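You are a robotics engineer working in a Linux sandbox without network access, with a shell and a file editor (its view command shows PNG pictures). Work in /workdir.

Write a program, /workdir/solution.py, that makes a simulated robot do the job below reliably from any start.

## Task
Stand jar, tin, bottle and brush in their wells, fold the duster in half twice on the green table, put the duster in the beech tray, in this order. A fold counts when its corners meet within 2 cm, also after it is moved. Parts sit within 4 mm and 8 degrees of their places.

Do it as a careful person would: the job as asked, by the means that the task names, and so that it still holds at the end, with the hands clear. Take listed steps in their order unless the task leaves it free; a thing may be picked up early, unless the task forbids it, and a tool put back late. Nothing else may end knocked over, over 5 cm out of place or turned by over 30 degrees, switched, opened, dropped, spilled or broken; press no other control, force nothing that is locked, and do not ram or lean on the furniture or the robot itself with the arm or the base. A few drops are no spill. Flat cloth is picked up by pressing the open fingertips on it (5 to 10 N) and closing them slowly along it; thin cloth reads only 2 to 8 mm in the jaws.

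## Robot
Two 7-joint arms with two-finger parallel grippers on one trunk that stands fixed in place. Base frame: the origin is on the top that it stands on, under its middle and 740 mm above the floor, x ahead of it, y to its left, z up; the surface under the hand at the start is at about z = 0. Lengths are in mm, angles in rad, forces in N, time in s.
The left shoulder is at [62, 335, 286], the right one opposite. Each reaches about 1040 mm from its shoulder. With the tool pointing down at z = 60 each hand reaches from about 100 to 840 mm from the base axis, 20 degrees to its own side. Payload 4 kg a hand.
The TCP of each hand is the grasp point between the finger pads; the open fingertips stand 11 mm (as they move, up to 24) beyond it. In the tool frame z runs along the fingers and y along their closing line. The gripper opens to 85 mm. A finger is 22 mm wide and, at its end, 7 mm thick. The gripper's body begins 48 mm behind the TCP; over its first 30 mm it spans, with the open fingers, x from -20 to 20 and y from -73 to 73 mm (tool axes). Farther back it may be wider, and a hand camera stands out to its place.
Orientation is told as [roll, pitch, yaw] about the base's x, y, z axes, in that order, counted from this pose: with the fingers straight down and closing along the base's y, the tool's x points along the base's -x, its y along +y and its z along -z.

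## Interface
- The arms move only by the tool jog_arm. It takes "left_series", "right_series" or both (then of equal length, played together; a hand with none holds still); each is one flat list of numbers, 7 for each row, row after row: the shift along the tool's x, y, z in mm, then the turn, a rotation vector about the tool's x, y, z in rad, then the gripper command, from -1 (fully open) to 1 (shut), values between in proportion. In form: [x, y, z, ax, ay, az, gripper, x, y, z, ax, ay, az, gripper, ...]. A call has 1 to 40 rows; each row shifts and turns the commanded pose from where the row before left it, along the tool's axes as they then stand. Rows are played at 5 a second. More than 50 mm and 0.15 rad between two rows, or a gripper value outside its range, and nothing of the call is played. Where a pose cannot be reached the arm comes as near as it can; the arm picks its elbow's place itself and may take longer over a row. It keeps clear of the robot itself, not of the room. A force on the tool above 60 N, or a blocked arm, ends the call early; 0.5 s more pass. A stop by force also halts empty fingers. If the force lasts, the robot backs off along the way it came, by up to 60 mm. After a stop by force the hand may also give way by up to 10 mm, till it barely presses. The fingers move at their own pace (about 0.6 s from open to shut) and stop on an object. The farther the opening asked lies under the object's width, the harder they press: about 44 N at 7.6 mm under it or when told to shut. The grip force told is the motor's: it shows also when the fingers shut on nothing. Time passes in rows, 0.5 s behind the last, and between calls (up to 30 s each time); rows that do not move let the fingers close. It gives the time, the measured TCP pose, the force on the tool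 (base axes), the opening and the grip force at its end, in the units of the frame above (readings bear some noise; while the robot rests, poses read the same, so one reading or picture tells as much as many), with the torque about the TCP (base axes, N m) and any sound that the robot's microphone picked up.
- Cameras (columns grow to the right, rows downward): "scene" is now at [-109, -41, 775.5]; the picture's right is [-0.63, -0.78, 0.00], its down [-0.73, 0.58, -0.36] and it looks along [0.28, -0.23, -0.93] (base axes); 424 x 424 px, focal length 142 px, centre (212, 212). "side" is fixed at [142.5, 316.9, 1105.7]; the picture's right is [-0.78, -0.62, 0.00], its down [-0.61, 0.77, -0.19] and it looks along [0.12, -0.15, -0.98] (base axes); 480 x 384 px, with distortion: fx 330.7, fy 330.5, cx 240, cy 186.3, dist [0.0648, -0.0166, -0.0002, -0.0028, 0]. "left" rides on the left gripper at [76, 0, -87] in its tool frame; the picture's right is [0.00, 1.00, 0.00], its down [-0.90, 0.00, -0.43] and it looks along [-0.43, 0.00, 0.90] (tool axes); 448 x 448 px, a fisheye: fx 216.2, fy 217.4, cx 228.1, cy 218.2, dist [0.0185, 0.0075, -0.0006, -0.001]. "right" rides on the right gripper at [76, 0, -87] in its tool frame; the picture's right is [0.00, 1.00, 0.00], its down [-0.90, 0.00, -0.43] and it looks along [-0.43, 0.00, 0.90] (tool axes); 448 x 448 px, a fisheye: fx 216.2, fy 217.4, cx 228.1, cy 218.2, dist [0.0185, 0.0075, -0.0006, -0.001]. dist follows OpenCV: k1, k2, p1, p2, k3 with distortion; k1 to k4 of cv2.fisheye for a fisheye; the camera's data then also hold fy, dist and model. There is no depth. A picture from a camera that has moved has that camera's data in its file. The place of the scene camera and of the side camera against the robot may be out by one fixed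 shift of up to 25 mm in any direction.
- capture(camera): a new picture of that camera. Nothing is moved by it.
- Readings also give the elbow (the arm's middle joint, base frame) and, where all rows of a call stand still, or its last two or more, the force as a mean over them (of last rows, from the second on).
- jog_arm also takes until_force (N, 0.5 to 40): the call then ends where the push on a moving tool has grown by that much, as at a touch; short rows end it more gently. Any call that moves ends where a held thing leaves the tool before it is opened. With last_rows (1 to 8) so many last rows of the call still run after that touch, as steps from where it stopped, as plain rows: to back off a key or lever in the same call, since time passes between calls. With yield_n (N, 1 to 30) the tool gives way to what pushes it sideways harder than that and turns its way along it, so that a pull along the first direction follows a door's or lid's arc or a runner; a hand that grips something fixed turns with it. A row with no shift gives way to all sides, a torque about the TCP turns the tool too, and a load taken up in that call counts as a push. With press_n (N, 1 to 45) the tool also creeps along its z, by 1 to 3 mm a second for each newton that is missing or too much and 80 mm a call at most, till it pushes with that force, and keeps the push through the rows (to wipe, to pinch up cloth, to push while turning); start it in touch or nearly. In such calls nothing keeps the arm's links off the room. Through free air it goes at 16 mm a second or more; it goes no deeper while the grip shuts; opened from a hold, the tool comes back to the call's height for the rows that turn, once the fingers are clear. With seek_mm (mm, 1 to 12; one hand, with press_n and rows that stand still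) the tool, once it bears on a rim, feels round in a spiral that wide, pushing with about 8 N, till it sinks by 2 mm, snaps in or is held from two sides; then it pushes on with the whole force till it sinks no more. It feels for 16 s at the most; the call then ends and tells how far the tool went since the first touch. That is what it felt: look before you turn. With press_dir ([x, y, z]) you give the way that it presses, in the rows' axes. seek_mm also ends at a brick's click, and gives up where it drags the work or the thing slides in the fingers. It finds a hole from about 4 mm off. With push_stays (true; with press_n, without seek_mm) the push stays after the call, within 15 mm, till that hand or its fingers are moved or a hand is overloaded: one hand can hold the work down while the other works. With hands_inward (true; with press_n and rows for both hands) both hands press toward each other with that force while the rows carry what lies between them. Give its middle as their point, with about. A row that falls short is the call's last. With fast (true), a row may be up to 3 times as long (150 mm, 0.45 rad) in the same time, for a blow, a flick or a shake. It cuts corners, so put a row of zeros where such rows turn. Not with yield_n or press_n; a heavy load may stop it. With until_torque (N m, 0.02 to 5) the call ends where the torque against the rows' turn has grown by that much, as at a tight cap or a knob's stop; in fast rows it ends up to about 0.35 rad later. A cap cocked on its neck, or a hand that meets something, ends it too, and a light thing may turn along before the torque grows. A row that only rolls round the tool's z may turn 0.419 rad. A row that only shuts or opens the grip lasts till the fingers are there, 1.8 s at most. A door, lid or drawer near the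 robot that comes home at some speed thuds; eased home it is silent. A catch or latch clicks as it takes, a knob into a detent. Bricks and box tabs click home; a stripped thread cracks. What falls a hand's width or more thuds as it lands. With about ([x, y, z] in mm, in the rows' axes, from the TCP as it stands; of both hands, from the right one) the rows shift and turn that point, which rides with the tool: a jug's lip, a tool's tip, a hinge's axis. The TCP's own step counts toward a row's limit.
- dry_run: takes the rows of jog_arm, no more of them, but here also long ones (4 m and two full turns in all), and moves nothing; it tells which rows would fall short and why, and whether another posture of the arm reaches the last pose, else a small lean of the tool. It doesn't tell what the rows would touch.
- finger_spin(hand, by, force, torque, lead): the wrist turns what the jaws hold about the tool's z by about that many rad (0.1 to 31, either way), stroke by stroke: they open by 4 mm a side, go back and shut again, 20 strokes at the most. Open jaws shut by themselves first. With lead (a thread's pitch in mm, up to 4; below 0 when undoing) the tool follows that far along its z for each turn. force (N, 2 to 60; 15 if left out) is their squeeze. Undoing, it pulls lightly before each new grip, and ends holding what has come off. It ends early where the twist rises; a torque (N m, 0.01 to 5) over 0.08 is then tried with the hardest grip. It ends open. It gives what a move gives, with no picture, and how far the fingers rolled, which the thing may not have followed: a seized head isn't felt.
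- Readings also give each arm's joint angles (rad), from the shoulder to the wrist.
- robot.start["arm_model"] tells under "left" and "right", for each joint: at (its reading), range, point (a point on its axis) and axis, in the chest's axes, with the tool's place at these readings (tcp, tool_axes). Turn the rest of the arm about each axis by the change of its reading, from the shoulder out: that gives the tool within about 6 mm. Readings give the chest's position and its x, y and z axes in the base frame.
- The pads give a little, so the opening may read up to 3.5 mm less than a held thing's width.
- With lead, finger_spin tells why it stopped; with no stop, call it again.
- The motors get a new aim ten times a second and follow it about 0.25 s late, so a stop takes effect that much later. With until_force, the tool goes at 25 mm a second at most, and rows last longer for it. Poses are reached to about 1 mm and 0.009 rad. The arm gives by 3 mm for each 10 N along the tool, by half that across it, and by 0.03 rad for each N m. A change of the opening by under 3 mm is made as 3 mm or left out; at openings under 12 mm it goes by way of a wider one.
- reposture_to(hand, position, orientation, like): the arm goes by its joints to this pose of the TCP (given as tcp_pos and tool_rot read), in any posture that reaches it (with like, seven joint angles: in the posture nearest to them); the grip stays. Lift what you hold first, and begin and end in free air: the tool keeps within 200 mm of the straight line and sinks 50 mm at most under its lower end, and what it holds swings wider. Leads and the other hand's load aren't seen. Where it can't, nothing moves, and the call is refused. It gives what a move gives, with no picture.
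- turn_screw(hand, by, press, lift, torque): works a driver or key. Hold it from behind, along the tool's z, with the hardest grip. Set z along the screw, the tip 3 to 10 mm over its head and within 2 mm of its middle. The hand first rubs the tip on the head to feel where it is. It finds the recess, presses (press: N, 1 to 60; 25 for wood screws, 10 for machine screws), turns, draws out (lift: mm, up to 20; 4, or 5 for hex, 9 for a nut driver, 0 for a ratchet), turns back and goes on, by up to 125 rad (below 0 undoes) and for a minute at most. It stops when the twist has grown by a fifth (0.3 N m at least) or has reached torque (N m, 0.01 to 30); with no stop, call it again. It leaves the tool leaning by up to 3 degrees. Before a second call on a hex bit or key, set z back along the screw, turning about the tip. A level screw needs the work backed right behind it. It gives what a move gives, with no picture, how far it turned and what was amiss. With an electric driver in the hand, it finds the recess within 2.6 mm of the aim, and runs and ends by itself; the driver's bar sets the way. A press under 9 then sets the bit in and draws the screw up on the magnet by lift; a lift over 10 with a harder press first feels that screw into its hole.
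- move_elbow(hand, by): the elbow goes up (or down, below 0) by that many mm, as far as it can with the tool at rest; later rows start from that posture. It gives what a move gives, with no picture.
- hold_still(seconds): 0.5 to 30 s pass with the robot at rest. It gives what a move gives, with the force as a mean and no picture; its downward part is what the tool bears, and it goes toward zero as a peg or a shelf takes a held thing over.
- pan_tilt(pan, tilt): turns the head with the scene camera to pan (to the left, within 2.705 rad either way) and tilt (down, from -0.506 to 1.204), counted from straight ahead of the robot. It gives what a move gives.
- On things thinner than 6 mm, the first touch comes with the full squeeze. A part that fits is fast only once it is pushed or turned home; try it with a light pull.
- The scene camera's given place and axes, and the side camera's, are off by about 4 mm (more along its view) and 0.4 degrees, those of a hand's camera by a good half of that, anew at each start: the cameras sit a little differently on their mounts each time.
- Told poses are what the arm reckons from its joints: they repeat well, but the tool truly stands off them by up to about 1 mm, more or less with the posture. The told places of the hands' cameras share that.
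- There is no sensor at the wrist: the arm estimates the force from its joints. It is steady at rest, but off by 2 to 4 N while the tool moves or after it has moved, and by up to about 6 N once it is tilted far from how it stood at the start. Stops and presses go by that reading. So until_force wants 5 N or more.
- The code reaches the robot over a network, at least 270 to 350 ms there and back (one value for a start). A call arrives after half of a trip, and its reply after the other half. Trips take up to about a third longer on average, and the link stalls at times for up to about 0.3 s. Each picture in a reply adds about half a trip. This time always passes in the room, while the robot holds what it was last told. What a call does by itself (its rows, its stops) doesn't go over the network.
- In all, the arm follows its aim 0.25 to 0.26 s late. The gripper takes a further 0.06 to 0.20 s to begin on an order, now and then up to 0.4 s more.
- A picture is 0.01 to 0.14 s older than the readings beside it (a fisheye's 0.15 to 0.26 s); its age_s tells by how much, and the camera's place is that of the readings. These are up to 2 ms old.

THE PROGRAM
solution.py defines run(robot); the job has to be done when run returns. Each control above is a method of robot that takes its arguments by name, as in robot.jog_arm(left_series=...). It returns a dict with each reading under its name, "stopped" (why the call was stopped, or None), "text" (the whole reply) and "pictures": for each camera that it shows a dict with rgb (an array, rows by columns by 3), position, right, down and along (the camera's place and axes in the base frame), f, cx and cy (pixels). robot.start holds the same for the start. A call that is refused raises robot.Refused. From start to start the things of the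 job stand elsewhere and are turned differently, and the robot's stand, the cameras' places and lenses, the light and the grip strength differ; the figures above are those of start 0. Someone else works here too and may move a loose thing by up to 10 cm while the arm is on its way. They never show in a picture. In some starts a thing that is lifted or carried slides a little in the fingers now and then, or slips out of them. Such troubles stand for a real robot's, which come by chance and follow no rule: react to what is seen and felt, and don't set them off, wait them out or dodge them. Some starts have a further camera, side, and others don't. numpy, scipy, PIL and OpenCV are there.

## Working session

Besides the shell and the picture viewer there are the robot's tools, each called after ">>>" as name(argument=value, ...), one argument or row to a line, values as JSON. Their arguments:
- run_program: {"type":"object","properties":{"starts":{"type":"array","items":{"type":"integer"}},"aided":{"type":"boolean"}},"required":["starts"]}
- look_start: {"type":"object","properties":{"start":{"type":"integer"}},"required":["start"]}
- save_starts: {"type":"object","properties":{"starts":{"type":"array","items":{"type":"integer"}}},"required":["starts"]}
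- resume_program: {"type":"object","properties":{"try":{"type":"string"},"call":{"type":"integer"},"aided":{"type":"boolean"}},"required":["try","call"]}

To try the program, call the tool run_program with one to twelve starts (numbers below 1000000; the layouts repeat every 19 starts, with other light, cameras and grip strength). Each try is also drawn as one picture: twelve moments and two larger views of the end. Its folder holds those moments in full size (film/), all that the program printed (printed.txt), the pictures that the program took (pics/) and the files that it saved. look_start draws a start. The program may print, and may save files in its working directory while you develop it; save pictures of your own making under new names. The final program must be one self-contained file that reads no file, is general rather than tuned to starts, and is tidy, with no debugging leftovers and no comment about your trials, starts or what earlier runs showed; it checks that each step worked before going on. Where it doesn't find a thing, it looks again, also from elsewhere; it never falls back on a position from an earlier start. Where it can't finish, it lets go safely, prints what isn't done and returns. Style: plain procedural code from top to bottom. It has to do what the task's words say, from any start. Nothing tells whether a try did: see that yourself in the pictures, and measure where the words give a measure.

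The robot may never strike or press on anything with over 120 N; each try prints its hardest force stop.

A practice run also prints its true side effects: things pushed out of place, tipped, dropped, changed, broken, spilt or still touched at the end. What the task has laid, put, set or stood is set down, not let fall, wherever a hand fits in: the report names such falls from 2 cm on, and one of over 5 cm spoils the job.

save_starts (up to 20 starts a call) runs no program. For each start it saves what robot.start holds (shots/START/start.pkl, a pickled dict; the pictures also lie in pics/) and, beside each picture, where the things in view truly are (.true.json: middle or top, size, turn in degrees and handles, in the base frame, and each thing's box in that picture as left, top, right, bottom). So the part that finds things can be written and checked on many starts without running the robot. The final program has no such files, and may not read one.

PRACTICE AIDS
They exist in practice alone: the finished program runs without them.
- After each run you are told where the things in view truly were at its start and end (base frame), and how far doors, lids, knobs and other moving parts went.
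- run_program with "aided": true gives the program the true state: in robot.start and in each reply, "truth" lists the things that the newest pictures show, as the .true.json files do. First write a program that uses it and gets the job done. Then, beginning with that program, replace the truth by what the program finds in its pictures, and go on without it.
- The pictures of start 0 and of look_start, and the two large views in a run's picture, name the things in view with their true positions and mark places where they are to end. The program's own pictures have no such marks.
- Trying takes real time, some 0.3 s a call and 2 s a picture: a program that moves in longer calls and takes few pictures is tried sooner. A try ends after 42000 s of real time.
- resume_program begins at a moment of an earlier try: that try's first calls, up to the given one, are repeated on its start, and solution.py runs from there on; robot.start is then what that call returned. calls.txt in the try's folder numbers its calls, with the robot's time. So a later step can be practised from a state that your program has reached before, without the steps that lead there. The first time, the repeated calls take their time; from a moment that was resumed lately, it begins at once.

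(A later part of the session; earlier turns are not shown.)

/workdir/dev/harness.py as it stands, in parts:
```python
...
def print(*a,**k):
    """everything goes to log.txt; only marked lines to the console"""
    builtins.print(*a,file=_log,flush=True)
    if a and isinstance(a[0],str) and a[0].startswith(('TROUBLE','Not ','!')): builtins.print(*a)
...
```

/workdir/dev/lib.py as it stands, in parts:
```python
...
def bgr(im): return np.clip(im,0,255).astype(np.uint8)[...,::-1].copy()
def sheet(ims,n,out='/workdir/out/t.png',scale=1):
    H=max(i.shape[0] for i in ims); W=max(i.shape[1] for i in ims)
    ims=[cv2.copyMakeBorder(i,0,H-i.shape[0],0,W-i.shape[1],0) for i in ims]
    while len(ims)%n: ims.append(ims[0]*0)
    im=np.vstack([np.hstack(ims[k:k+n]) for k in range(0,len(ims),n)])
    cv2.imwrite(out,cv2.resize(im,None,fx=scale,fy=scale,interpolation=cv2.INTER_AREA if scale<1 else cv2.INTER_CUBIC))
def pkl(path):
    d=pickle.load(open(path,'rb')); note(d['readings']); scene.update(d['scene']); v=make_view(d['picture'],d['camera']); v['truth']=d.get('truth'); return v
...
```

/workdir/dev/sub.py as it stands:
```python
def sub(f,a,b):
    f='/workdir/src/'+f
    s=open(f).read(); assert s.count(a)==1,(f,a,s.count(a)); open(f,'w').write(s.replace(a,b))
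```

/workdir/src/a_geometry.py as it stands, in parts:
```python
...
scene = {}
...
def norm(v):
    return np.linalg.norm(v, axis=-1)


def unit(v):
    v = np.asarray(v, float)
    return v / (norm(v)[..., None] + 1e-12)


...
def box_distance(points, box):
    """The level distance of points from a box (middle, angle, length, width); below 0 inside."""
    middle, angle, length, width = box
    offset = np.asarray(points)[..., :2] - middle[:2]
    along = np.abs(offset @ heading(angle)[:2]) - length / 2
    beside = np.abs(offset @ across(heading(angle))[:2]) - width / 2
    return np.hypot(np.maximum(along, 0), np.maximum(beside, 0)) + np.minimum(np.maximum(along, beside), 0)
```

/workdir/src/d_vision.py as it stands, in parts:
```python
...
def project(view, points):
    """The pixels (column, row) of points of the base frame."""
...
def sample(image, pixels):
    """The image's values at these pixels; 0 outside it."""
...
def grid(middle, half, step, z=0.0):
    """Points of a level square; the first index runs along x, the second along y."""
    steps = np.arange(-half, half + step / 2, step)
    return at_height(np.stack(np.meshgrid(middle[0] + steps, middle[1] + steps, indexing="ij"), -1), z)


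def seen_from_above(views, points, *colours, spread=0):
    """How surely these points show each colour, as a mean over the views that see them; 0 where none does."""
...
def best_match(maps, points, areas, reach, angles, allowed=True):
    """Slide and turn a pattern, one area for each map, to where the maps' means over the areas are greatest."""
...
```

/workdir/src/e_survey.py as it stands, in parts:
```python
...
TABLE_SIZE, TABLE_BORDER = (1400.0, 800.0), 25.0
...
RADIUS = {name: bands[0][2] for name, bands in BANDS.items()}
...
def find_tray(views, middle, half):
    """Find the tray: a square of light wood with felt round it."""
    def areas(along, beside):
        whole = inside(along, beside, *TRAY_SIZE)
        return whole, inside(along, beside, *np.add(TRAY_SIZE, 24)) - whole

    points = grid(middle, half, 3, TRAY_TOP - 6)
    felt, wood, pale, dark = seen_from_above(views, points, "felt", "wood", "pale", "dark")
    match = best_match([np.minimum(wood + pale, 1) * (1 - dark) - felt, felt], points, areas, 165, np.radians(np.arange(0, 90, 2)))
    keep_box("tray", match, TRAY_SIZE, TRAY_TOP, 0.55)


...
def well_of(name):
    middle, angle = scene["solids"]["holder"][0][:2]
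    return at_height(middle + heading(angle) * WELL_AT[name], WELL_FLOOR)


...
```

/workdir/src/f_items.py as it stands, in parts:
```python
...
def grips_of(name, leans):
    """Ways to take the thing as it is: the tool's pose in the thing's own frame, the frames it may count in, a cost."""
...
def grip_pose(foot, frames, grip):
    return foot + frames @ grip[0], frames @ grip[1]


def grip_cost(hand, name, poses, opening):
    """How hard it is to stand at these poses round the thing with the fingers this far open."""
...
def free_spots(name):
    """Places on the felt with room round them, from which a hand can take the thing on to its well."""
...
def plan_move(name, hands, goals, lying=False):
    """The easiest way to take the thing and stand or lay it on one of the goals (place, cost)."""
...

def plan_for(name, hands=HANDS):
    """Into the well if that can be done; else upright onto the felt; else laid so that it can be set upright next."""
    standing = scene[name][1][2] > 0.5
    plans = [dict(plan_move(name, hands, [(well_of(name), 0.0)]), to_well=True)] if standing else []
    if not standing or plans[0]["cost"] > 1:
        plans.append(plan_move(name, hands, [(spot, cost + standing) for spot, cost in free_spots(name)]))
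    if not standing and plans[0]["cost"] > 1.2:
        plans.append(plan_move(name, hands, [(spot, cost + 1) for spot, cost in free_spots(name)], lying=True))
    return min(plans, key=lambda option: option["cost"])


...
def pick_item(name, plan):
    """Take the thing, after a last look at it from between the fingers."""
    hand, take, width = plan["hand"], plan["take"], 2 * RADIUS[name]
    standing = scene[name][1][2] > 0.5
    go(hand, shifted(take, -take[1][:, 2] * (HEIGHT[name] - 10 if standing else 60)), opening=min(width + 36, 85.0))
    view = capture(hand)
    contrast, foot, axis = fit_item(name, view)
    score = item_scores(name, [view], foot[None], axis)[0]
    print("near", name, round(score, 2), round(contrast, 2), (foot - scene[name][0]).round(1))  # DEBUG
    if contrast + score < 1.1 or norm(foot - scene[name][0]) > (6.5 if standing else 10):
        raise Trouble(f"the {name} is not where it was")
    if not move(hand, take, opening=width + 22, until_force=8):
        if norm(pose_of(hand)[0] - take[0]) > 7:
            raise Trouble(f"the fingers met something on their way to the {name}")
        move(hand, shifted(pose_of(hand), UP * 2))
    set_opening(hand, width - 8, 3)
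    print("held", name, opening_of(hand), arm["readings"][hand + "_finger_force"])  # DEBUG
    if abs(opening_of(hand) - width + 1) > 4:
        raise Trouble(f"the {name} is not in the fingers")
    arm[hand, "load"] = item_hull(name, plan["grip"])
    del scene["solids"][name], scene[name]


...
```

```bash
cd /workdir; cat src/i_duster.py dev/harness.py dev/lib.py dev/x5.py; cat /tmp/t5.py; ls dev runs
```

```text
# ---------------------------------------------------------------- spreading, folding and putting away

def flat_square(sight):
    """The four crosses in their order round the duster if it lies flat, else None."""
    if len(sight["crosses"]) < 4:
        return None
    places = np.array([cross[1] for cross in sight["crosses"][:4]])
    places = places[np.argsort(angle_of(places - places.mean(0)))]
    sides, diagonals = norm(places - np.roll(places, 1, 0)), norm(places[:2] - places[2:])
    print("square", sides.round(), diagonals.round())  # DEBUG
    return places if np.abs(sides - CROSSES_APART).max() < 8 and abs(diagonals[0] - diagonals[1]) < 12 else None


def open_edges(sight):
    """Pairs of corners that seem to share an edge: (cost, their crosses, the arms along the edge, the cloth's side)."""
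    edges = []
    for (score_a, a, arms_a), (score_b, b, arms_b) in itertools.combinations(sight["crosses"], 2):
        line, length = unit(b - a), norm(b - a)
        along_a, along_b = np.argmax(arms_a @ line), np.argmax(arms_b @ -line)
        inwards = arms_a[along_a], arms_b[along_b]
        bodies = arms_a[1 - along_a], arms_b[1 - along_b]
        straight = min(inwards[0] @ line, inwards[1] @ -line)
        if 150 < length < CROSSES_APART + 15 and straight > 0.75:
            twisted = bodies[0] @ bodies[1] < 0
            body = sight["box"][0] - (a + b) / 2 if twisted else bodies[0] + bodies[1]
            cost = 2 - score_a - score_b + 3 * (1 - straight) + twisted + abs(length - CROSSES_APART) / 100
            edges.append((cost, (a, b), inwards, body))
    return sorted(edges, key=lambda edge: edge[0])


def loose_end(sight):
    """A corner to lift the duster by, or else the end of it that stands out most. Gives the point and the hand's facings."""
    facings = np.arange(12) * np.pi / 6
    middle = sight["box"][0]
    if sight["crosses"]:
        return max(sight["crosses"], key=lambda cross: cross[0] + norm(cross[1] - middle) / 400)[1], facings
    tip = sight["outline"][np.argmax(norm(sight["outline"] - middle))]
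    near = sight["points"][sight["mask"] & (norm(sight["points"] - tip) < 45)]
    return at_height(near.mean(0)), facings


def next_fold_cost(ends, ways):
    middles = ends - ways * CROSSES_APART / 2
    return np.minimum(*(line_cost(middles, line, CROSSES_APART + 12, 0.0) for line in (ways, across(ways))))


def spread_duster():
    """Work the duster until it lies flat. Gives its four crosses."""
    for _ in range(12):
        sight = look_at_duster()
        square = flat_square(sight)
        if square is not None:
            return square
        plans = []
        for cost, points, inwards, body in open_edges(sight)[:3]:
            plan = plan_pair(points, inwards, body, CROSSES_APART, DUSTER - HEM - 10, DUSTER + 60, 0.0, next_fold_cost)
            print("edge", round(cost, 2), round(plan["cost"], 2))  # DEBUG
            plans.append(dict(plan, cost=plan["cost"] + 2 * cost))
        plan = min(plans, key=lambda option: option["cost"], default={"cost": np.inf})
        try:
            if plan["cost"] < 8:
                lift_and_lay(plan, 1.0)
            else:
                hang_and_lay(*loose_end(sight))
        except Trouble as trouble:
            print(f"Looking again: {trouble}.")
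            free_hands()
            find_duster(sweep_table(), scene["table"][0], 750)
    raise Trouble("the duster could not be spread")


def plan_first_fold(square):
    """The duster is to hang from its middle line, so that its halves fall together, and to be laid down like that."""
    def next_cost(ends, ways):
        return line_cost(ends - ways * DUSTER / 4, ways, DUSTER / 2 - 38, 0.25)

    plans = []
    for corners in (square, np.roll(square, 1, 0)):
        a, b = corners[:2].mean(0), corners[2:].mean(0)
        line = unit(b - a)
        plans.append(plan_pair((a - 6 * line, b + 6 * line), (line, -line), None, norm(b - a) + 12, 150.0, 255.0, 0.0, next_cost))
    return min(plans, key=lambda plan: plan["cost"])


def plan_second_fold(a, b):
    def next_cost(ends, ways):
        return reach_cost("left", ends - ways * DUSTER / 4) + 2 * lying_cost((ends - ways * DUSTER / 4)[:, None])

    line = unit(b - a)
    return plan_pair((a, b), (line, -line), None, norm(b - a), 150.0, 255.0, 0.25, next_cost)


def half_fold(sight):
    """Measure the duster after the first fold. Gives the two points of its middle line at which to pinch."""
    edges = [edge for edge in open_edges(sight) if abs(norm(edge[1][0] - edge[1][1]) - CROSSES_APART) < 10]
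    if not edges:
        raise Trouble("the first fold has no straight open edge")
    _, (a, b), _, body = edges[0]
    along = unit(b - a)
    inward = across(along) * np.sign(across(along) @ body)
    middle = (a + b) / 2
    depths = [extent(sight, middle + along * s, inward) for s in (-100, 0, 100)]
    hems = [extent(sight, middle + along * s, -inward) for s in (-100, 0, 100)]
    ends = [[extent(sight, middle + inward * s, along * sign) for sign in (-1, 1)] for s in (25, 95)]
    print("half", round(norm(b - a)), np.round(depths, 1), np.round(hems, 1), np.round(ends, 1).tolist())  # DEBUG
    shifts = [(far - near) / 2 for near, far in ends]
    return (middle + along * shifts[0] + inward * (max(0, 2 * (depths[1] - 131)) - HEM + 18),
            middle + along * shifts[1] + inward * (depths[1] - 22))


# ================= development harness
import time, pickle, traceback
class Spy:
    def __init__(s,robot):
        s.r=robot; s.start=robot.start; s.Refused=robot.Refused; s.n=0; s.truth=robot.start.get('truth'); s.k=0; s.quiet=False; s.t0=time.time()
    def __getattr__(s,name):
        f=getattr(s.r,name)
        def g(**k):
            r=f(**k); s.n+=1
            if r.get('truth'): s.truth=r['truth']
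            odd=[l for l in r['text'].split('\n') if not l.startswith(('left_','right_','chest','head','time','left joints','right joints','truth'))and l.strip() and 'as much as was asked' not in l and 'sank and bears' not in l]
            if name=='capture':
                s.k+=1
                if not s.quiet: print(f'   [{s.n}] picture v{s.k:03d} {k["camera"]}')
                pickle.dump(dict(picture=r['pictures'][k['camera']],camera=k['camera'],truth=r.get('truth'),readings={a:b for a,b in arm['readings'].items() if a not in('pictures','truth')},
                                 scene={a:b for a,b in scene.items() if 'views' not in a}),open(f'v{s.k:03d}.pkl','wb'))
            elif odd and name!='dry_run': print(f'   [{s.n}] {name} t={r.get("time_s")}',[o[:200] for o in odd])
            return r
        return g
def truth(name):
    T=arm['robot'].truth; T=T['things'] if isinstance(T,dict) else T
    for t in T:
        if name in t['name'] and 'centre' in t: return t
def show(h):
    r=arm['readings']; print('   ',h,r[h+'_tcp_pos'],r[h+'_tool_rot'],'F',r[h+'_contact_force'],'open',r[h+'_opening'],'ff',r[h+'_finger_force'],r[h+'_joint angles'],'elbow off',round(float(norm(elbow_and_wrist(h,pose_of(h))[0]-r[h+'_elbow']))))
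def clock(tag=''): print(f'   == {tag} call {arm["robot"].n} sim {arm["readings"]["time_s"]} wall {time.time()-arm["robot"].t0:.0f}')

import builtins
_log=open('log.txt','w')
def print(*a,**k):
    """everything goes to log.txt; only marked lines to the console"""
    builtins.print(*a,file=_log,flush=True)
    if a and isinstance(a[0],str) and a[0].startswith(('TROUBLE','Not ','!')): builtins.print(*a)
def resume(robot,run,k):
    """take up the scene of an earlier run's k-th picture"""
    spy=Spy(robot); arm['robot']=spy; note(robot.start)
    scene.update(pickle.load(open(f'/workdir/runs/{run}/v{k:03d}.pkl','rb'))['scene'])
    for h in HANDS: arm[h,'opening'],arm[h,'load']=opening_of(h),NO_LOAD
    return spy
def true_corners():
    t=truth('duster') if arm['robot'].truth else None
    return None if t is None else np.array(t['own_corners'])
def report(sight):
    C=true_corners(); k=arm['robot'].k
    print(f'sight v{k:03d} t={arm["readings"]["time_s"]:.0f} area {sight["area"]:.2f} whole {sight["whole"]}',[(round(c[0],2),c[1][:2].round().tolist()) for c in sight['crosses']])
    if C is not None: print('   true',C.round().tolist(),truth('duster')['lies_open'],'gaps',[round(float(norm(C[i]-C[j]))) for i in range(4) for j in range(i)])
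    cv2.imwrite(f's{k:03d}.png',draw_sight(sight,C))
def draw_sight(sight,C=None):
    P=sight['points']; im=sample(sight['view']['rgb'],project(sight['view'],P)).clip(0,255).astype(np.uint8)[::-1,::-1,::-1].copy()
    px=lambda p:tuple(int(round(v)) for v in ((P[-1,-1]-p)[1::-1]/2))
    for p in sight['outline'][::3]: im[px(p)[::-1]]=(0,255,255)
    for k,t in enumerate(sight['traces'][:3]):
        if len(t)>20: cv2.polylines(im,[np.array([px(p) for p in t])],False,((0,160,0),(0,140,255),(0,0,0))[k],1); cv2.putText(im,str(4*len(t)-4),px(t[len(t)//2]),0,.35,(0,255,255))
    for s,p,arms in sight['crosses']:
        for a in arms: cv2.line(im,px(p),px(p+a*16),(0,0,255),1)
        cv2.putText(im,f'{s:.1f}',px(p-arms.sum(0)*25),0,.35,(255,255,255))
    for q in (C if C is not None else []): cv2.circle(im,px(q),2,(255,0,255),-1)
    return im
# end of shared
import glob,pickle,sys,json,os,time
sys.path.insert(0,'/workdir/dev')
for _f in sorted(glob.glob('/workdir/src/[a-y]_*.py')): exec(compile(open(_f).read(),_f,'exec'))
from layouts import load
def start_views(i):
    s=pickle.load(open(f'/workdir/shots/{i}/start.pkl','rb')); note(s)
    return {c:make_view(p,c) for c,p in s['pictures'].items()}
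def bgr(im): return np.clip(im,0,255).astype(np.uint8)[...,::-1].copy()
def sheet(ims,n,out='/workdir/out/t.png',scale=1):
    H=max(i.shape[0] for i in ims); W=max(i.shape[1] for i in ims)
    ims=[cv2.copyMakeBorder(i,0,H-i.shape[0],0,W-i.shape[1],0) for i in ims]
    while len(ims)%n: ims.append(ims[0]*0)
    im=np.vstack([np.hstack(ims[k:k+n]) for k in range(0,len(ims),n)])
    cv2.imwrite(out,cv2.resize(im,None,fx=scale,fy=scale,interpolation=cv2.INTER_AREA if scale<1 else cv2.INTER_CUBIC))
def pkl(path):
    d=pickle.load(open(path,'rb')); note(d['readings']); scene.update(d['scene']); v=make_view(d['picture'],d['camera']); v['truth']=d.get('truth'); return v
def run_views(run,ks=None):
    fs=sorted(glob.glob(f'/workdir/runs/{run}/v*.pkl'))
    return [pkl(f) for k,f in enumerate(fs,1) if ks is None or k in ks]
_h=open('/workdir/dev/harness.py').read(); exec(_h[_h.index('def draw_sight'):_h.index('# end of shared') if '# end of shared' in _h else None])
def duster_truth(v):
    T=v['truth']; T=T['things'] if isinstance(T,dict) else T
    return [t for t in T if t['name']=='duster'][0]
def old_sight(run,k):
    v=pkl(f'/workdir/runs/{run}/v{k:03d}.pkl'); t=duster_truth(v)
    return read_duster(v,at_height(np.array(t['centre']))),np.array(t['own_corners'])
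def gaps():
    C=true_corners(); return [round(float(norm(C[i]-C[j]))) for i in range(4) for j in range(i)]
def run(robot):
    spy=Spy(robot); spy.quiet=True
    begin(spy)
    try:
        stand_in_wells(); clock('items')
        for h in HANDS: calibrate(h)
        square=spread_duster(); clock('flat'); print('! flat at',arm['readings']['time_s'])
        lift_and_lay(plan_first_fold(square),1.0)
        s=look_at_duster(340.); print('! half',gaps())
        lift_and_lay(plan_second_fold(*half_fold(s)),2.5)
        s=look_at_duster(260.); print('! quarter',gaps())
    except Trouble as t: print('TROUBLE',t)
    except Exception: print('TROUBLE',traceback.format_exc()[-600:])
    clock('end')
exec(open('/workdir/dev/lib.py').read())
ims=[]
for st,ks in ((3,(47,48,49,50,51,52,53,54)),(5,(31,32,39,40,41,47,48,50)),(9,(33,34,35,36,37,38,39,40)),(10,(41,48,49,50,51,57,58,60)),(17,(45,46,47,48,49,50,58,59)),(13,(32,33,34,36,37,38,39,40))):
    for k in ks:
        t=time.time(); s,C=old_sight(f'031_start{st}',k); im=draw_sight(s,C)[45:275,45:275].copy(); cv2.putText(im,f'{st} {k}',(2,12),0,.45,(255,255,255)); ims.append(im)
print(time.time()-t)
sheet(ims,8,scale=0.95)
dev:
base.py
build.sh
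colours.py
e1.py
e10.py
e11.py
e12.py
e13.py
e14.py
e15.py
e16.py
e17.py
e18.py
e2.py
e3.py
e4.py
e5.py
e6.py
e7.py
e8.py
e9.py
harness.py
last.sh
lay.py
layouts.py
lib.py
mont.py
sights.py
sites.py
sub.py
summ.py
t_survey.py
tile.py
v.sh
x1.py
x2.py
x3.py
x4.py
x5.py

runs:
002_start1
003_start1
004_start9
005_start9
006_start9
007_start9
008_start9
009_start9
010_start9
011_start9
012_start9
013_start9
014_start9
015_start9
016_start9
017_start9
018_start9
019_start9
020_start9
021_start9
022_start6
023_start0
023_start3
023_start4
024_start19
024_start20
024_start21
024_start22
024_start23
024_start24
024_start25
024_start26
024_start27
024_start28
024_start29
024_start30
025_start19
025_start22
025_start23
025_start26
026_start19
026_start23
026_start26
026_start31
026_start32
026_start35
027_start20
027_start21
027_start24
027_start25
027_start28
027_start30
027_start33
027_start34
027_start35
027_start36
027_start37
027_start50
028_start24
029_start36
030_start2
031_start0
031_start1
031_start10
031_start11
031_start13
031_start14
031_start17
031_start2
031_start3
031_start5
031_start7
031_start9
```

View /workdir/out/t.png

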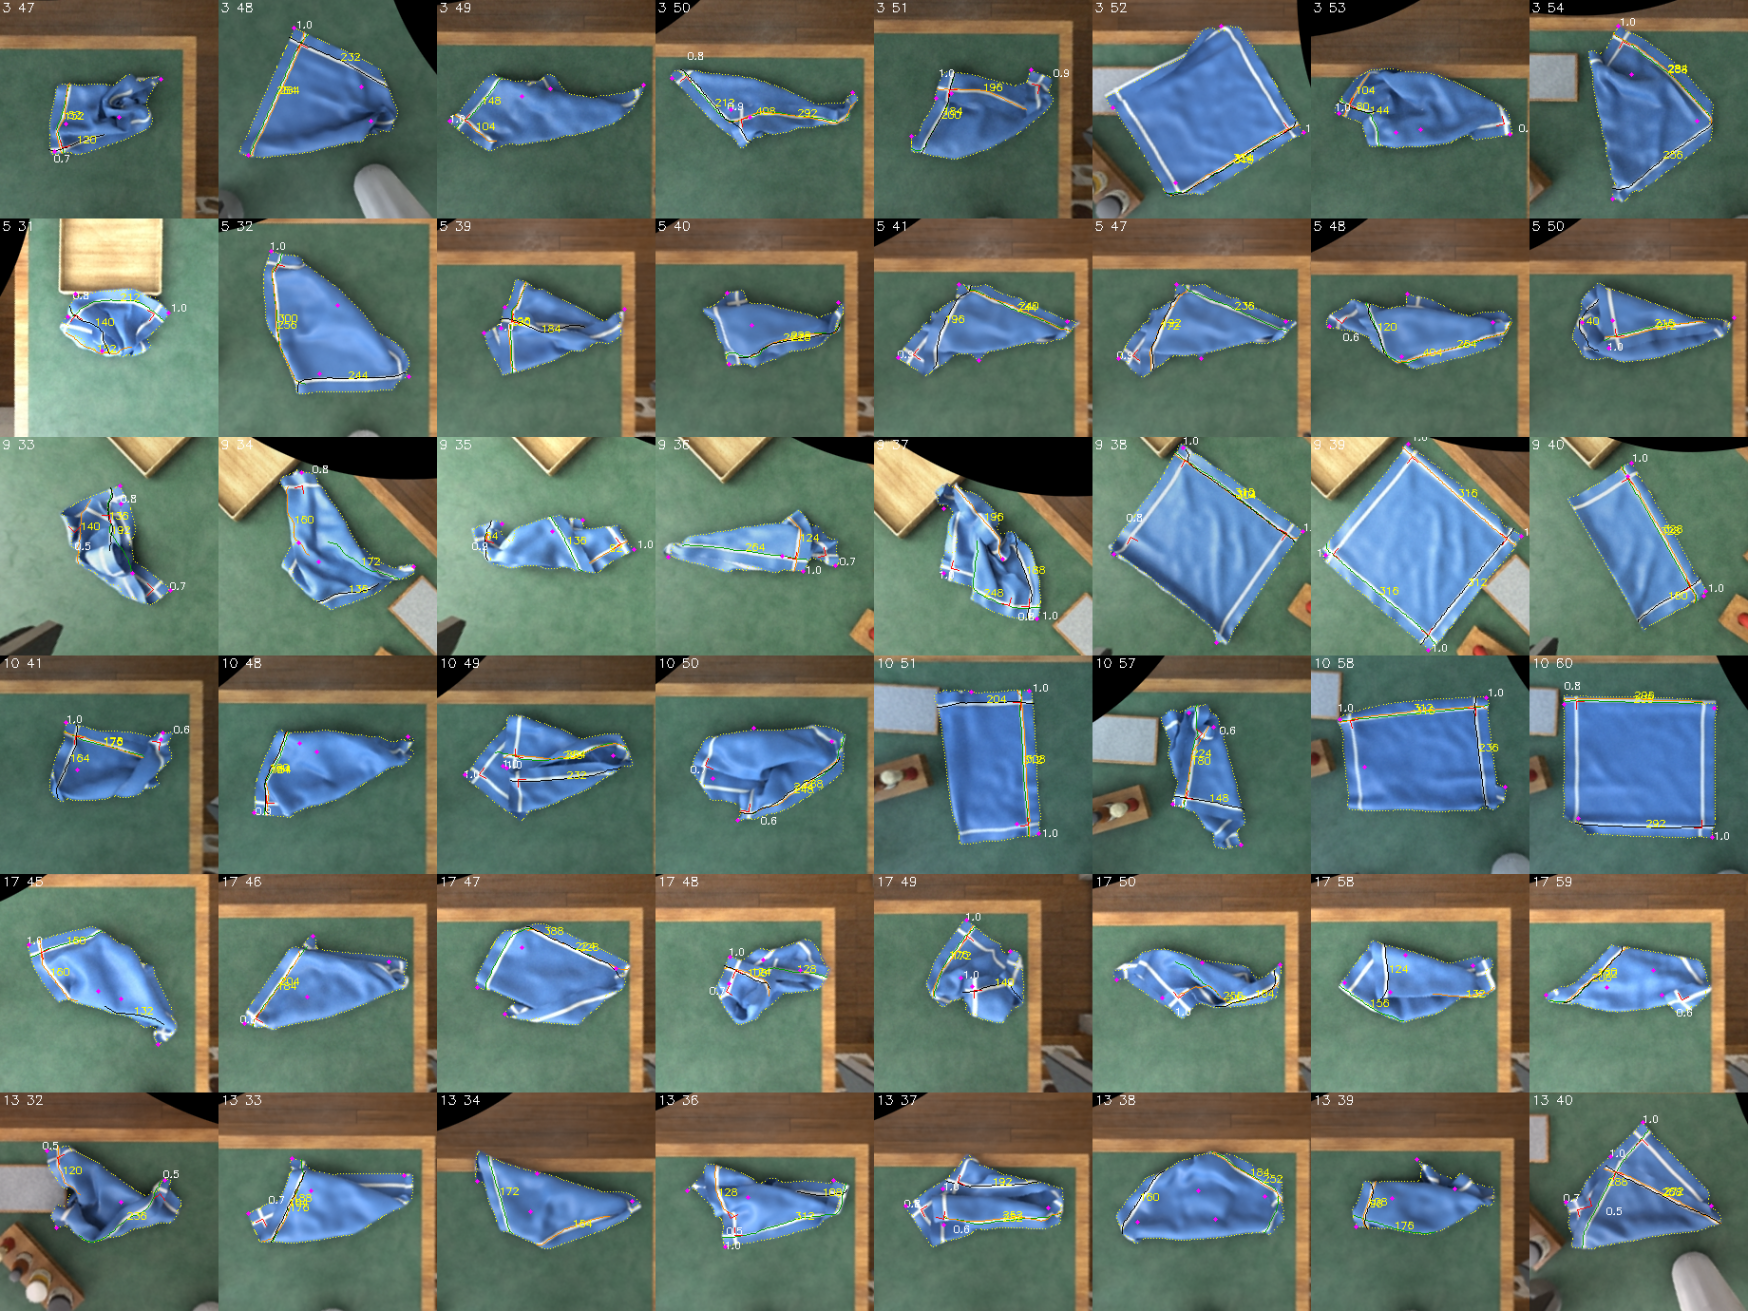

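```bash
cd /workdir; head -60 runs/031_start2/log.txt | cut -c1-200; echo ------; head -40 runs/031_start7/log.txt | cut -c1-200; ls runs/031_start11 | head -30
```

```text
holder 1.66 [ 0.4 -3.8  2.1]
holder 1.67 [-1.7  3.4  2.3]
mount right [ -1.6  -1.2   2.2 260.9  59.6]
top jar 0.9 1.29 [456.9 115.3  35. ] [0. 0. 1.]
plan jar right 0.0 True [-0. -0.  0.]
near jar 0.74 1.35 [-0.9 -0.4  0. ]
held jar 45.6 31.2
over jar 1.39 [ 0.5  1.  28. ]
down 8.0 [0.8, -0.4, 0.8]
holder 1.55 [0.1 0.3 0.1]
well jar 1.26 [-0.5  0.6  0. ]
top tin 0.74 1.41 [417.5 -67.   42.5] [0. 0. 1.]
plan tin right 0.02 True [-0. -0.  0.]
near tin 0.76 1.31 [ 0.7 -0.   0. ]
held tin 38.1 31.0
   [44] jog_arm t=133.9 ['stopped in row 5 (right hand): the held thing left the tool; the commanded pose is now the measured one']
Looking again: the right hand was stopped on its way: stopped in row 5 (right hand): the held thing left the tool; the commanded pose is now the measured one.
top tin 0.9 1.25 [ 382.3 -168.2   19. ] [ 0.64 -0.77  0.  ]
plan tin right 0.1 None [ 0.51 -0.62  0.  ]
near tin 0.06 0.95 [ 4.9 -5.   0. ]
Looking again: the tin is not where it was.
top tin 0.9 1.27 [ 382.3 -168.2   19. ] [ 0.64 -0.77  0.  ]
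plan tin right 0.1 None [ 0.51 -0.61  0.  ]
near tin 0.06 0.97 [ 5.3 -5.6  0. ]
Looking again: the tin is not where it was.
top tin 0.91 1.26 [ 382.4 -168.4   19. ] [ 0.64 -0.77  0.  ]
plan tin right 0.1 None [ 0.51 -0.62  0.  ]
near tin 0.06 0.94 [ 4.3 -4.5  0. ]
Looking again: the tin is not where it was.
top tin 0.89 1.26 [ 382.  -168.1   19. ] [ 0.63 -0.77  0.  ]
plan tin right 0.1 None [ 0.51 -0.62  0.  ]
near tin 0.06 0.95 [ 5.9 -5.8  0. ]
Looking again: the tin is not where it was.
top tin 0.9 1.24 [ 382.1 -168.1   19. ] [ 0.64 -0.77  0.  ]
plan tin right 0.1 None [ 0.51 -0.61  0.  ]
near tin 0.06 0.95 [ 5.1 -4.9  0. ]
Looking again: the tin is not where it was.
top tin 0.92 1.29 [ 382.6 -168.    19. ] [ 0.63 -0.77  0.  ]
plan tin right 0.11 None [ 0.51 -0.62  0.  ]
near tin 0.06 0.96 [ 3.8 -4.1  0. ]
Looking again: the tin is not where it was.
top tin 0.9 1.25 [ 382.  -168.2   19. ] [ 0.64 -0.77  0.  ]
plan tin right 0.1 None [ 0.51 -0.62  0.  ]
near tin 0.06 0.96 [ 5.3 -5.1  0. ]
Looking again: the tin is not where it was.
top tin 0.9 1.26 [ 382.  -168.2   19. ] [ 0.64 -0.77  0.  ]
plan tin right 0.1 None [ 0.51 -0.62  0.  ]
near tin 0.05 0.95 [ 5.2 -4.8  0. ]
Looking again: the tin is not where it was.
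TROUBLE not all four things could be stood in their wells
   == end call 247 sim 762.5 wall 783
------
holder 1.86 [0.2 0.  0.4]
holder 1.84 [-1.4 -4.5  0.2]
mount right [-1.000e-01  2.400e+00  3.000e-01  1.069e+02  1.287e+02]
top jar 0.89 0.69 [307.7 180.   27. ] [0. 0. 1.]
plan jar right 0.0 True [-0. -0.  0.]
near jar 0.94 1.39 [-0.4 -1.1  0. ]
held jar 45.4 29.1
over jar 1.53 [ 0.3  0.6 28. ]
down 8.2 [0.6, -0.4, 0.8]
holder 1.78 [-0.2 -0.1 -0. ]
well jar 1.34 [-3.  -0.6  0. ]
top tin 0.89 1.25 [388.5 -51.2  19. ] [ 1.   -0.03  0.  ]
plan tin right 0.21 None [ 0.8  -0.02  0.  ]
near tin 0.14 1.08 [ 0.5 -0.1  0. ]
held tin 37.8 28.8
stood 24.5
top tin 0.89 1.97 [ 311.7 -165.6   34.5] [0. 0. 1.]
plan tin right 0.04 True [-0. -0.  0.]
near tin 0.81 1.49 [0.3 0.3 0. ]
held tin 37.8 29.6
   [58] jog_arm t=168.2 ['stopped in row 4 (right hand): the held thing left the tool; the commanded pose is now the measured one']
Looking again: the right hand was stopped on its way: stopped in row 4 (right hand): the held thing left the tool; the commanded pose is now the measured one.
top tin 0.89 1.34 [ 327.6 -223.4   19. ] [ 0.31 -0.95  0.  ]
plan tin right 0.16 None [ 0.22 -0.67  0.  ]
near tin 0.85 1.24 [1.7 0.8 0. ]
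held tin 37.8 29.4
stood 25.7
top tin 0.85 1.96 [ 317.1 -185.6   34.5] [0. 0. 1.]
plan tin right 0.06 True [-0. -0.  0.]
near tin 0.87 1.49 [0.1 0.1 0. ]
held tin 37.8 29.7
over tin 1.45 [-0.9  0.9 28. ]
down 7.8 [-0.8, -1.4, 1.2]
holder 1.71 [-0.4  0.2  0.6]
well tin 1.57 [-0.3 -0.7  0. ]
top bottle 0.71 1.32 [264.1 -70.5  50. ] [0. 0. 1.]
plan bottle right 0.97 True [-0. -0.  0.]
near bottle 0.83 1.27 [-0.3 -0.5  0. ]
held bottle 29.4 28.7
over bottle 1.09 [ 0.5  0.2 28. ]
calls.txt
film
film.png
log.txt
pics
printed.txt
solution.py
v001.pkl
v002.pkl
v003.pkl
v004.pkl
v005.pkl
v006.pkl
v007.pkl
v008.pkl
v009.pkl
v010.pkl
v011.pkl
v012.pkl
v013.pkl
v014.pkl
v015.pkl
v016.pkl
v017.pkl
v018.pkl
v019.pkl
v020.pkl
v021.pkl
v022.pkl
v023.pkl
```

```bash
cd /workdir; cat > /tmp/a.py <<'E'
exec(open('/workdir/dev/lib.py').read())
fs=sorted(glob.glob('/workdir/runs/031_start2/v*.pkl'))
ims=[]
for k in range(14,26):
    v=pkl(fs[k-1]); im=bgr(v['rgb']); cv2.putText(im,str(k),(5,20),0,.6,(255,255,255)); ims.append(im)
for k in range(1,7):
    v=pkl(f'/workdir/runs/031_start11/v{k:03d}.pkl'); im=bgr(v['rgb']); cv2.putText(im,str(k),(5,20),0,.6,(255,255,255)); ims.append(im)
sheet(ims,6,scale=0.6)
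E
python3 /tmp/a.py
```

```text
(no output)
```

View /workdir/out/t.png

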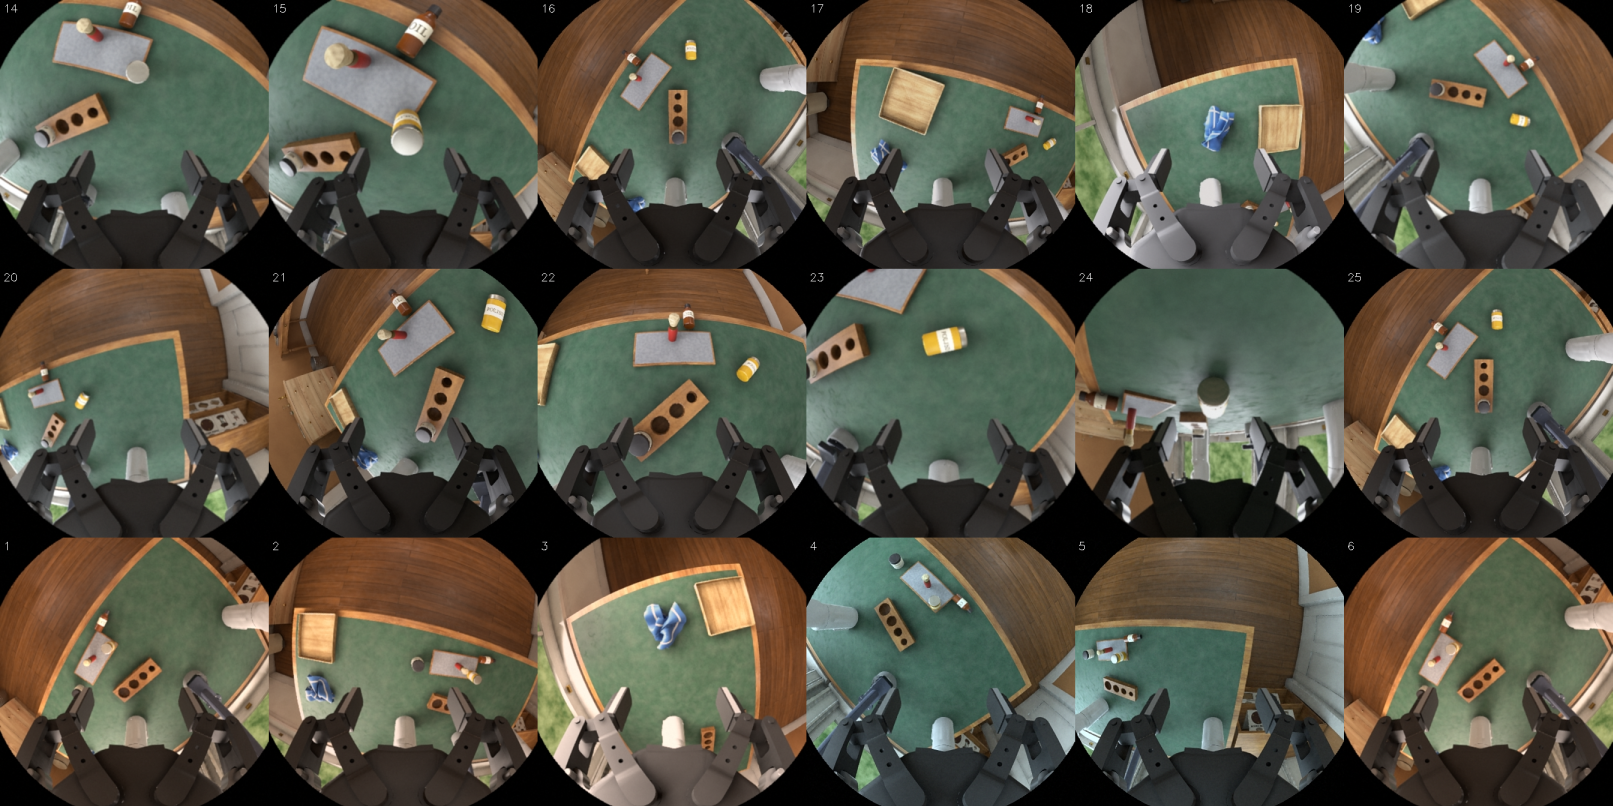

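```bash
cd /workdir; cat > /tmp/e.py <<'E'
exec(open('/workdir/dev/sub.py').read())
sub('f_items.py','''    if contrast + score < 1.1 or norm(foot - scene[name][0]) > (6.5 if standing else 10):
''','''    if contrast + score < (1.1 if standing else 0.7) or norm(np.cross(foot - scene[name][0], axis)) > 6.5:
''')
sub('e_survey.py','''    """Find the tray: a square of light wood with felt round it."""''','''    """Find the tray: a square of light wood with felt, the duster or the table's border round it."""''')
sub('e_survey.py','''    felt, wood, pale, dark = seen_from_above(views, points, "felt", "wood", "pale", "dark")
    match = best_match([np.minimum(wood + pale, 1) * (1 - dark) - felt, felt], points, areas, 165, np.radians(np.arange(0, 90, 2)))
''','''    felt, wood, pale, dark, blue = seen_from_above(views, points, "felt", "wood", "pale", "dark", "blue")
    depth = -box_distance(points, scene["table"])
    maps = np.minimum(wood + pale, 1) * (1 - dark) - felt, np.where(depth < TABLE_BORDER + 10, 0.7, np.minimum(felt + blue, 1))
    match = best_match(maps, points, areas, 165, np.radians(np.arange(0, 90, 2)), depth > 70)
''')
sub('f_items.py','''    if not standing or plans[0]["cost"] > 1:
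        plans.append(plan_move(name, hands, [(spot, cost + standing) for spot, cost in free_spots(name)]))
''','''    if not standing or plans[0]["cost"] > 1:
        detour = 1 + well_cost(name) if standing else 0
        plans.append(plan_move(name, hands, [(spot, cost + detour) for spot, cost in free_spots(name)]))
''')
sub('f_items.py','''def plan_for(name''','''def well_cost(name):
    """How hard the standing thing's well is to get at, with the best hand and grip."""
    return min(extra + grip_cost(hand, name, grip_pose(well_of(name), frames, grip), 2 * RADIUS[name] + 14).min()
               for hand in HANDS for grip, frames, extra in grips_of(name, ()))


def plan_for(name''')
E
python3 /tmp/e.py; grep -n "plan brush" runs/031_start7/log.txt | head -3; cat > /tmp/a.py <<'E'
exec(open('/workdir/dev/lib.py').read())
for run in sorted(glob.glob('/workdir/runs/031_*'))+sorted(glob.glob('/workdir/runs/027_*')):
    scene.clear()
    vs=[pkl(f'{run}/v{k:03d}.pkl') for k in range(1,6)]
    T=[t for v in vs for t in (v['truth'] or []) if 'tray' in t['name']] if vs[0]['truth'] and not isinstance(vs[0]['truth'],dict) else [t for v in vs for t in ((v['truth'] or {}).get('things',[])) if 'tray' in t['name']]
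    import builtins
    _k=keep_box
    sc=[]
    def keep_box(name,match,size,height,least): sc.append(match[0]); _k(name,match,size,height,0)
    find_tray(vs,scene['table'][0],750); keep_box=_k
    b=scene['solids']['tray'][0]
    print(run[-12:],round(sc[0],2),b[0].round(),round(np.degrees(b[1])),[(t.get('centre'),t.get('yaw_deg',t.get('turn'))) for t in T[:1]])
E
python3 /tmp/a.py
```

```text
45:plan brush right 1.41 None [-0. -0.  0.]
50:plan brush right 1.28 None [-0. -0.  0.]
55:plan brush right 1.28 None [-0. -0.  0.]
s/031_start0 0.72 [644. 349.   0.] 62 [(None, None)]
s/031_start1 0.71 [457. 308.   0.] 8 [(None, None)]
/031_start10 0.79 [419. 696.   0.] 76 [(None, None)]
/031_start11 0.72 [-227.  887.    0.] 4 [(None, None)]
/031_start13 0.72 [328. 611.   0.] 2 [(None, None)]
/031_start14 0.76 [259. 721.   0.] 80 [(None, None)]
/031_start17 0.69 [391. 767.   0.] 88 [(None, None)]
s/031_start2 0.75 [421. 536.   0.] 82 [(None, None)]
s/031_start3 0.75 [369. 723.   0.] 18 [(None, None)]
s/031_start5 0.78 [391. 714.   0.] 0 [(None, None)]
s/031_start7 0.71 [275. 563.   0.] 0 [(None, None)]
s/031_start9 0.68 [743. 387.   0.] 44 [(None, None)]
/027_start20 0.71 [457. 304.   0.] 8 [(None, None)]
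/027_start21 0.68 [419. 545.   0.] 80 [(None, None)]
/027_start24 0.73 [397. 717.   0.] 2 [(None, None)]
/027_start25 0.73 [431. 586.   0.] 0 [(None, None)]
/027_start28 0.67 [736. 383.   0.] 44 [(None, None)]
/027_start30 0.73 [387. 803.   0.] 2 [(None, None)]
/027_start33 0.77 [256. 721.   0.] 80 [(None, None)]
/027_start34 0.79 [639. 312.   0.] 42 [(None, None)]
/027_start35 0.74 [778. 377.   0.] 48 [(None, None)]
/027_start36 0.71 [398. 764.   0.] 86 [(None, None)]
/027_start37 0.7 [398. 694.   0.] 86 [(None, None)]
/027_start50 0.77 [377. 753.   0.] 88 [(None, None)]
```

```bash
cd /workdir; cat > /tmp/a.py <<'E'
exec(open('/workdir/dev/lib.py').read())
vs=[pkl(f'/workdir/runs/031_start11/v{k:03d}.pkl') for k in range(1,6)]
P=grid(scene['table'][0],750,3,20)
print(scene['table'])
maps=seen_from_above(vs,P,'felt','wood','pale','dark','blue')
depth=-box_distance(P,scene['table'])
ims=[np.repeat((m[::-1,::-1]*255).astype(np.uint8)[...,None],3,2) for m in maps]
for im in ims: im[(np.abs(depth)<2)[::-1,::-1]]=(0,0,255)
rgb=sample(vs[2]['rgb'],project(vs[2],P))[::-1,::-1]
sheet(ims+[bgr(rgb)],3,scale=0.8)
E
python3 /tmp/a.py
```

```text
(array([100., 260.,   0.]), 1.5707963267948966, 1400.0, 800.0)
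```

View /workdir/out/t.png

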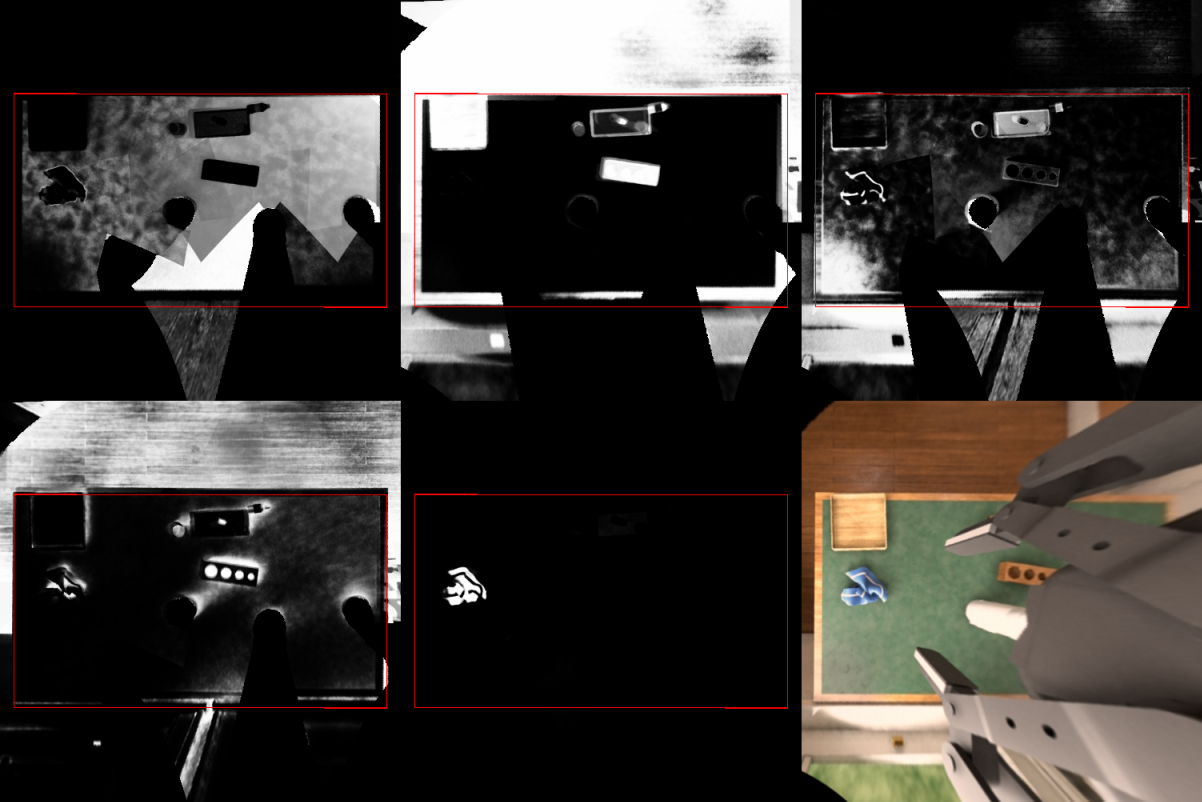

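```bash
cd /workdir; cat > /tmp/a.py <<'E'
exec(open('/workdir/dev/lib.py').read())
for run in sorted(glob.glob('/workdir/runs/031_*'))+sorted(glob.glob('/workdir/runs/027_*')):
    out={'left':[],'right':[]}
    fs=sorted(glob.glob(run+'/v*.pkl'))
    for f in fs[:8]+fs[8::5]:
        v=pkl(f)
        P=grid(scene['table'][0],750,10).reshape(-1,3); P=P[box_distance(P,scene['table'])<-50]
        px=project(v,P); w=sample(v['free'],px)>0.9
        way=P-v['position']; w&=unit(way)[:,2]<-0.6
        L=np.log(sample(v['rgb'],px[w])+6)
        out[v['camera']].append(np.median(np.c_[L[:,0]-L[:,1],L[:,2]-L[:,1],L[:,1]],0))
    print(run[-12:],*[f'{h} {np.mean(o,0).round(2)} sd {np.std(o,0).round(2)}' for h,o in out.items()])
E
python3 /tmp/a.py
```

```text
s/031_start0 left [-0.27 -0.19  4.91] sd [0.02 0.01 0.06] right [-0.21 -0.2   4.7 ] sd [0.02 0.01 0.11]
s/031_start1 left [-0.22 -0.15  4.79] sd [0.01 0.01 0.06] right [-0.36 -0.07  4.74] sd [0.01 0.01 0.04]
/031_start10 left [-0.34 -0.07  4.95] sd [0.03 0.01 0.16] right [-0.32 -0.13  4.75] sd [0.02 0.01 0.04]
/031_start11 left [-0.12 -0.25  4.88] sd [0.02 0.01 0.13] right [-0.36 -0.11  4.77] sd [0.01 0.   0.05]
/031_start13 left [-0.2  -0.17  4.81] sd [0.01 0.01 0.14] right [-0.24 -0.15  4.86] sd [0.01 0.01 0.09]
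/031_start14 left [-0.27 -0.15  4.92] sd [0.02 0.01 0.14] right [-0.3  -0.12  4.78] sd [0.02 0.02 0.11]
/031_start17 left [-0.23 -0.19  4.83] sd [0.01 0.   0.13] right [-0.25 -0.16  5.02] sd [0.02 0.01 0.1 ]
s/031_start2 left [-0.23 -0.17  4.71] sd [0.02 0.01 0.11] right [-0.24 -0.15  4.73] sd [0.01 0.01 0.07]
s/031_start3 left [-0.27 -0.14  4.79] sd [0.01 0.   0.14] right [-0.28 -0.15  4.72] sd [0.02 0.01 0.1 ]
s/031_start5 left [-0.26 -0.16  4.89] sd [0.01 0.   0.14] right [-0.25 -0.16  4.78] sd [0.01 0.01 0.05]
s/031_start7 left [-0.23 -0.2   4.82] sd [0.01 0.   0.11] right [-0.16 -0.23  4.76] sd [0.02 0.01 0.07]
s/031_start9 left [-0.24 -0.2   4.91] sd [0.02 0.02 0.11] right [-0.26 -0.18  4.66] sd [0.03 0.01 0.07]
/027_start20 left [-0.25 -0.16  4.92] sd [0.01 0.   0.11] right [-0.2  -0.16  4.85] sd [0.05 0.02 0.14]
/027_start21 left [-0.22 -0.21  4.8 ] sd [0.02 0.01 0.11] right [-0.23 -0.2   4.69] sd [0.01 0.01 0.04]
/027_start24 left [-0.25 -0.18  4.84] sd [0.01 0.   0.1 ] right [-0.25 -0.18  4.7 ] sd [0.01 0.01 0.04]
/027_start25 left [-0.22 -0.21  4.91] sd [0.01 0.01 0.1 ] right [-0.21 -0.23  4.6 ] sd [0.01 0.   0.03]
/027_start28 left [-0.21 -0.2   4.87] sd [0.02 0.01 0.09] right [-0.2  -0.2   4.77] sd [0.04 0.01 0.07]
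/027_start30 left [-0.2  -0.22  4.84] sd [0.02 0.01 0.15] right [-0.24 -0.19  4.81] sd [0.02 0.01 0.07]
/027_start33 left [-0.25 -0.17  4.93] sd [0.01 0.01 0.1 ] right [-0.26 -0.15  4.8 ] sd [0.02 0.01 0.05]
/027_start34 left [-0.26 -0.18  4.88] sd [0.02 0.01 0.09] right [-0.24 -0.18  4.73] sd [0.03 0.01 0.12]
/027_start35 left [-0.18 -0.21  4.95] sd [0.09 0.01 0.11] right [-0.2  -0.22  4.84] sd [0.01 0.01 0.06]
/027_start36 left [-0.25 -0.2   4.81] sd [0.01 0.   0.16] right [-0.24 -0.2   4.65] sd [0.01 0.01 0.07]
/027_start37 left [-0.25 -0.22  4.73] sd [0.02 0.   0.14] right [-0.26 -0.18  4.65] sd [0.02 0.01 0.07]
/027_start50 left [-0.23 -0.19  4.69] sd [0.02 0.   0.18] right [-0.23 -0.19  4.88] sd [0.01 0.01 0.08]
```

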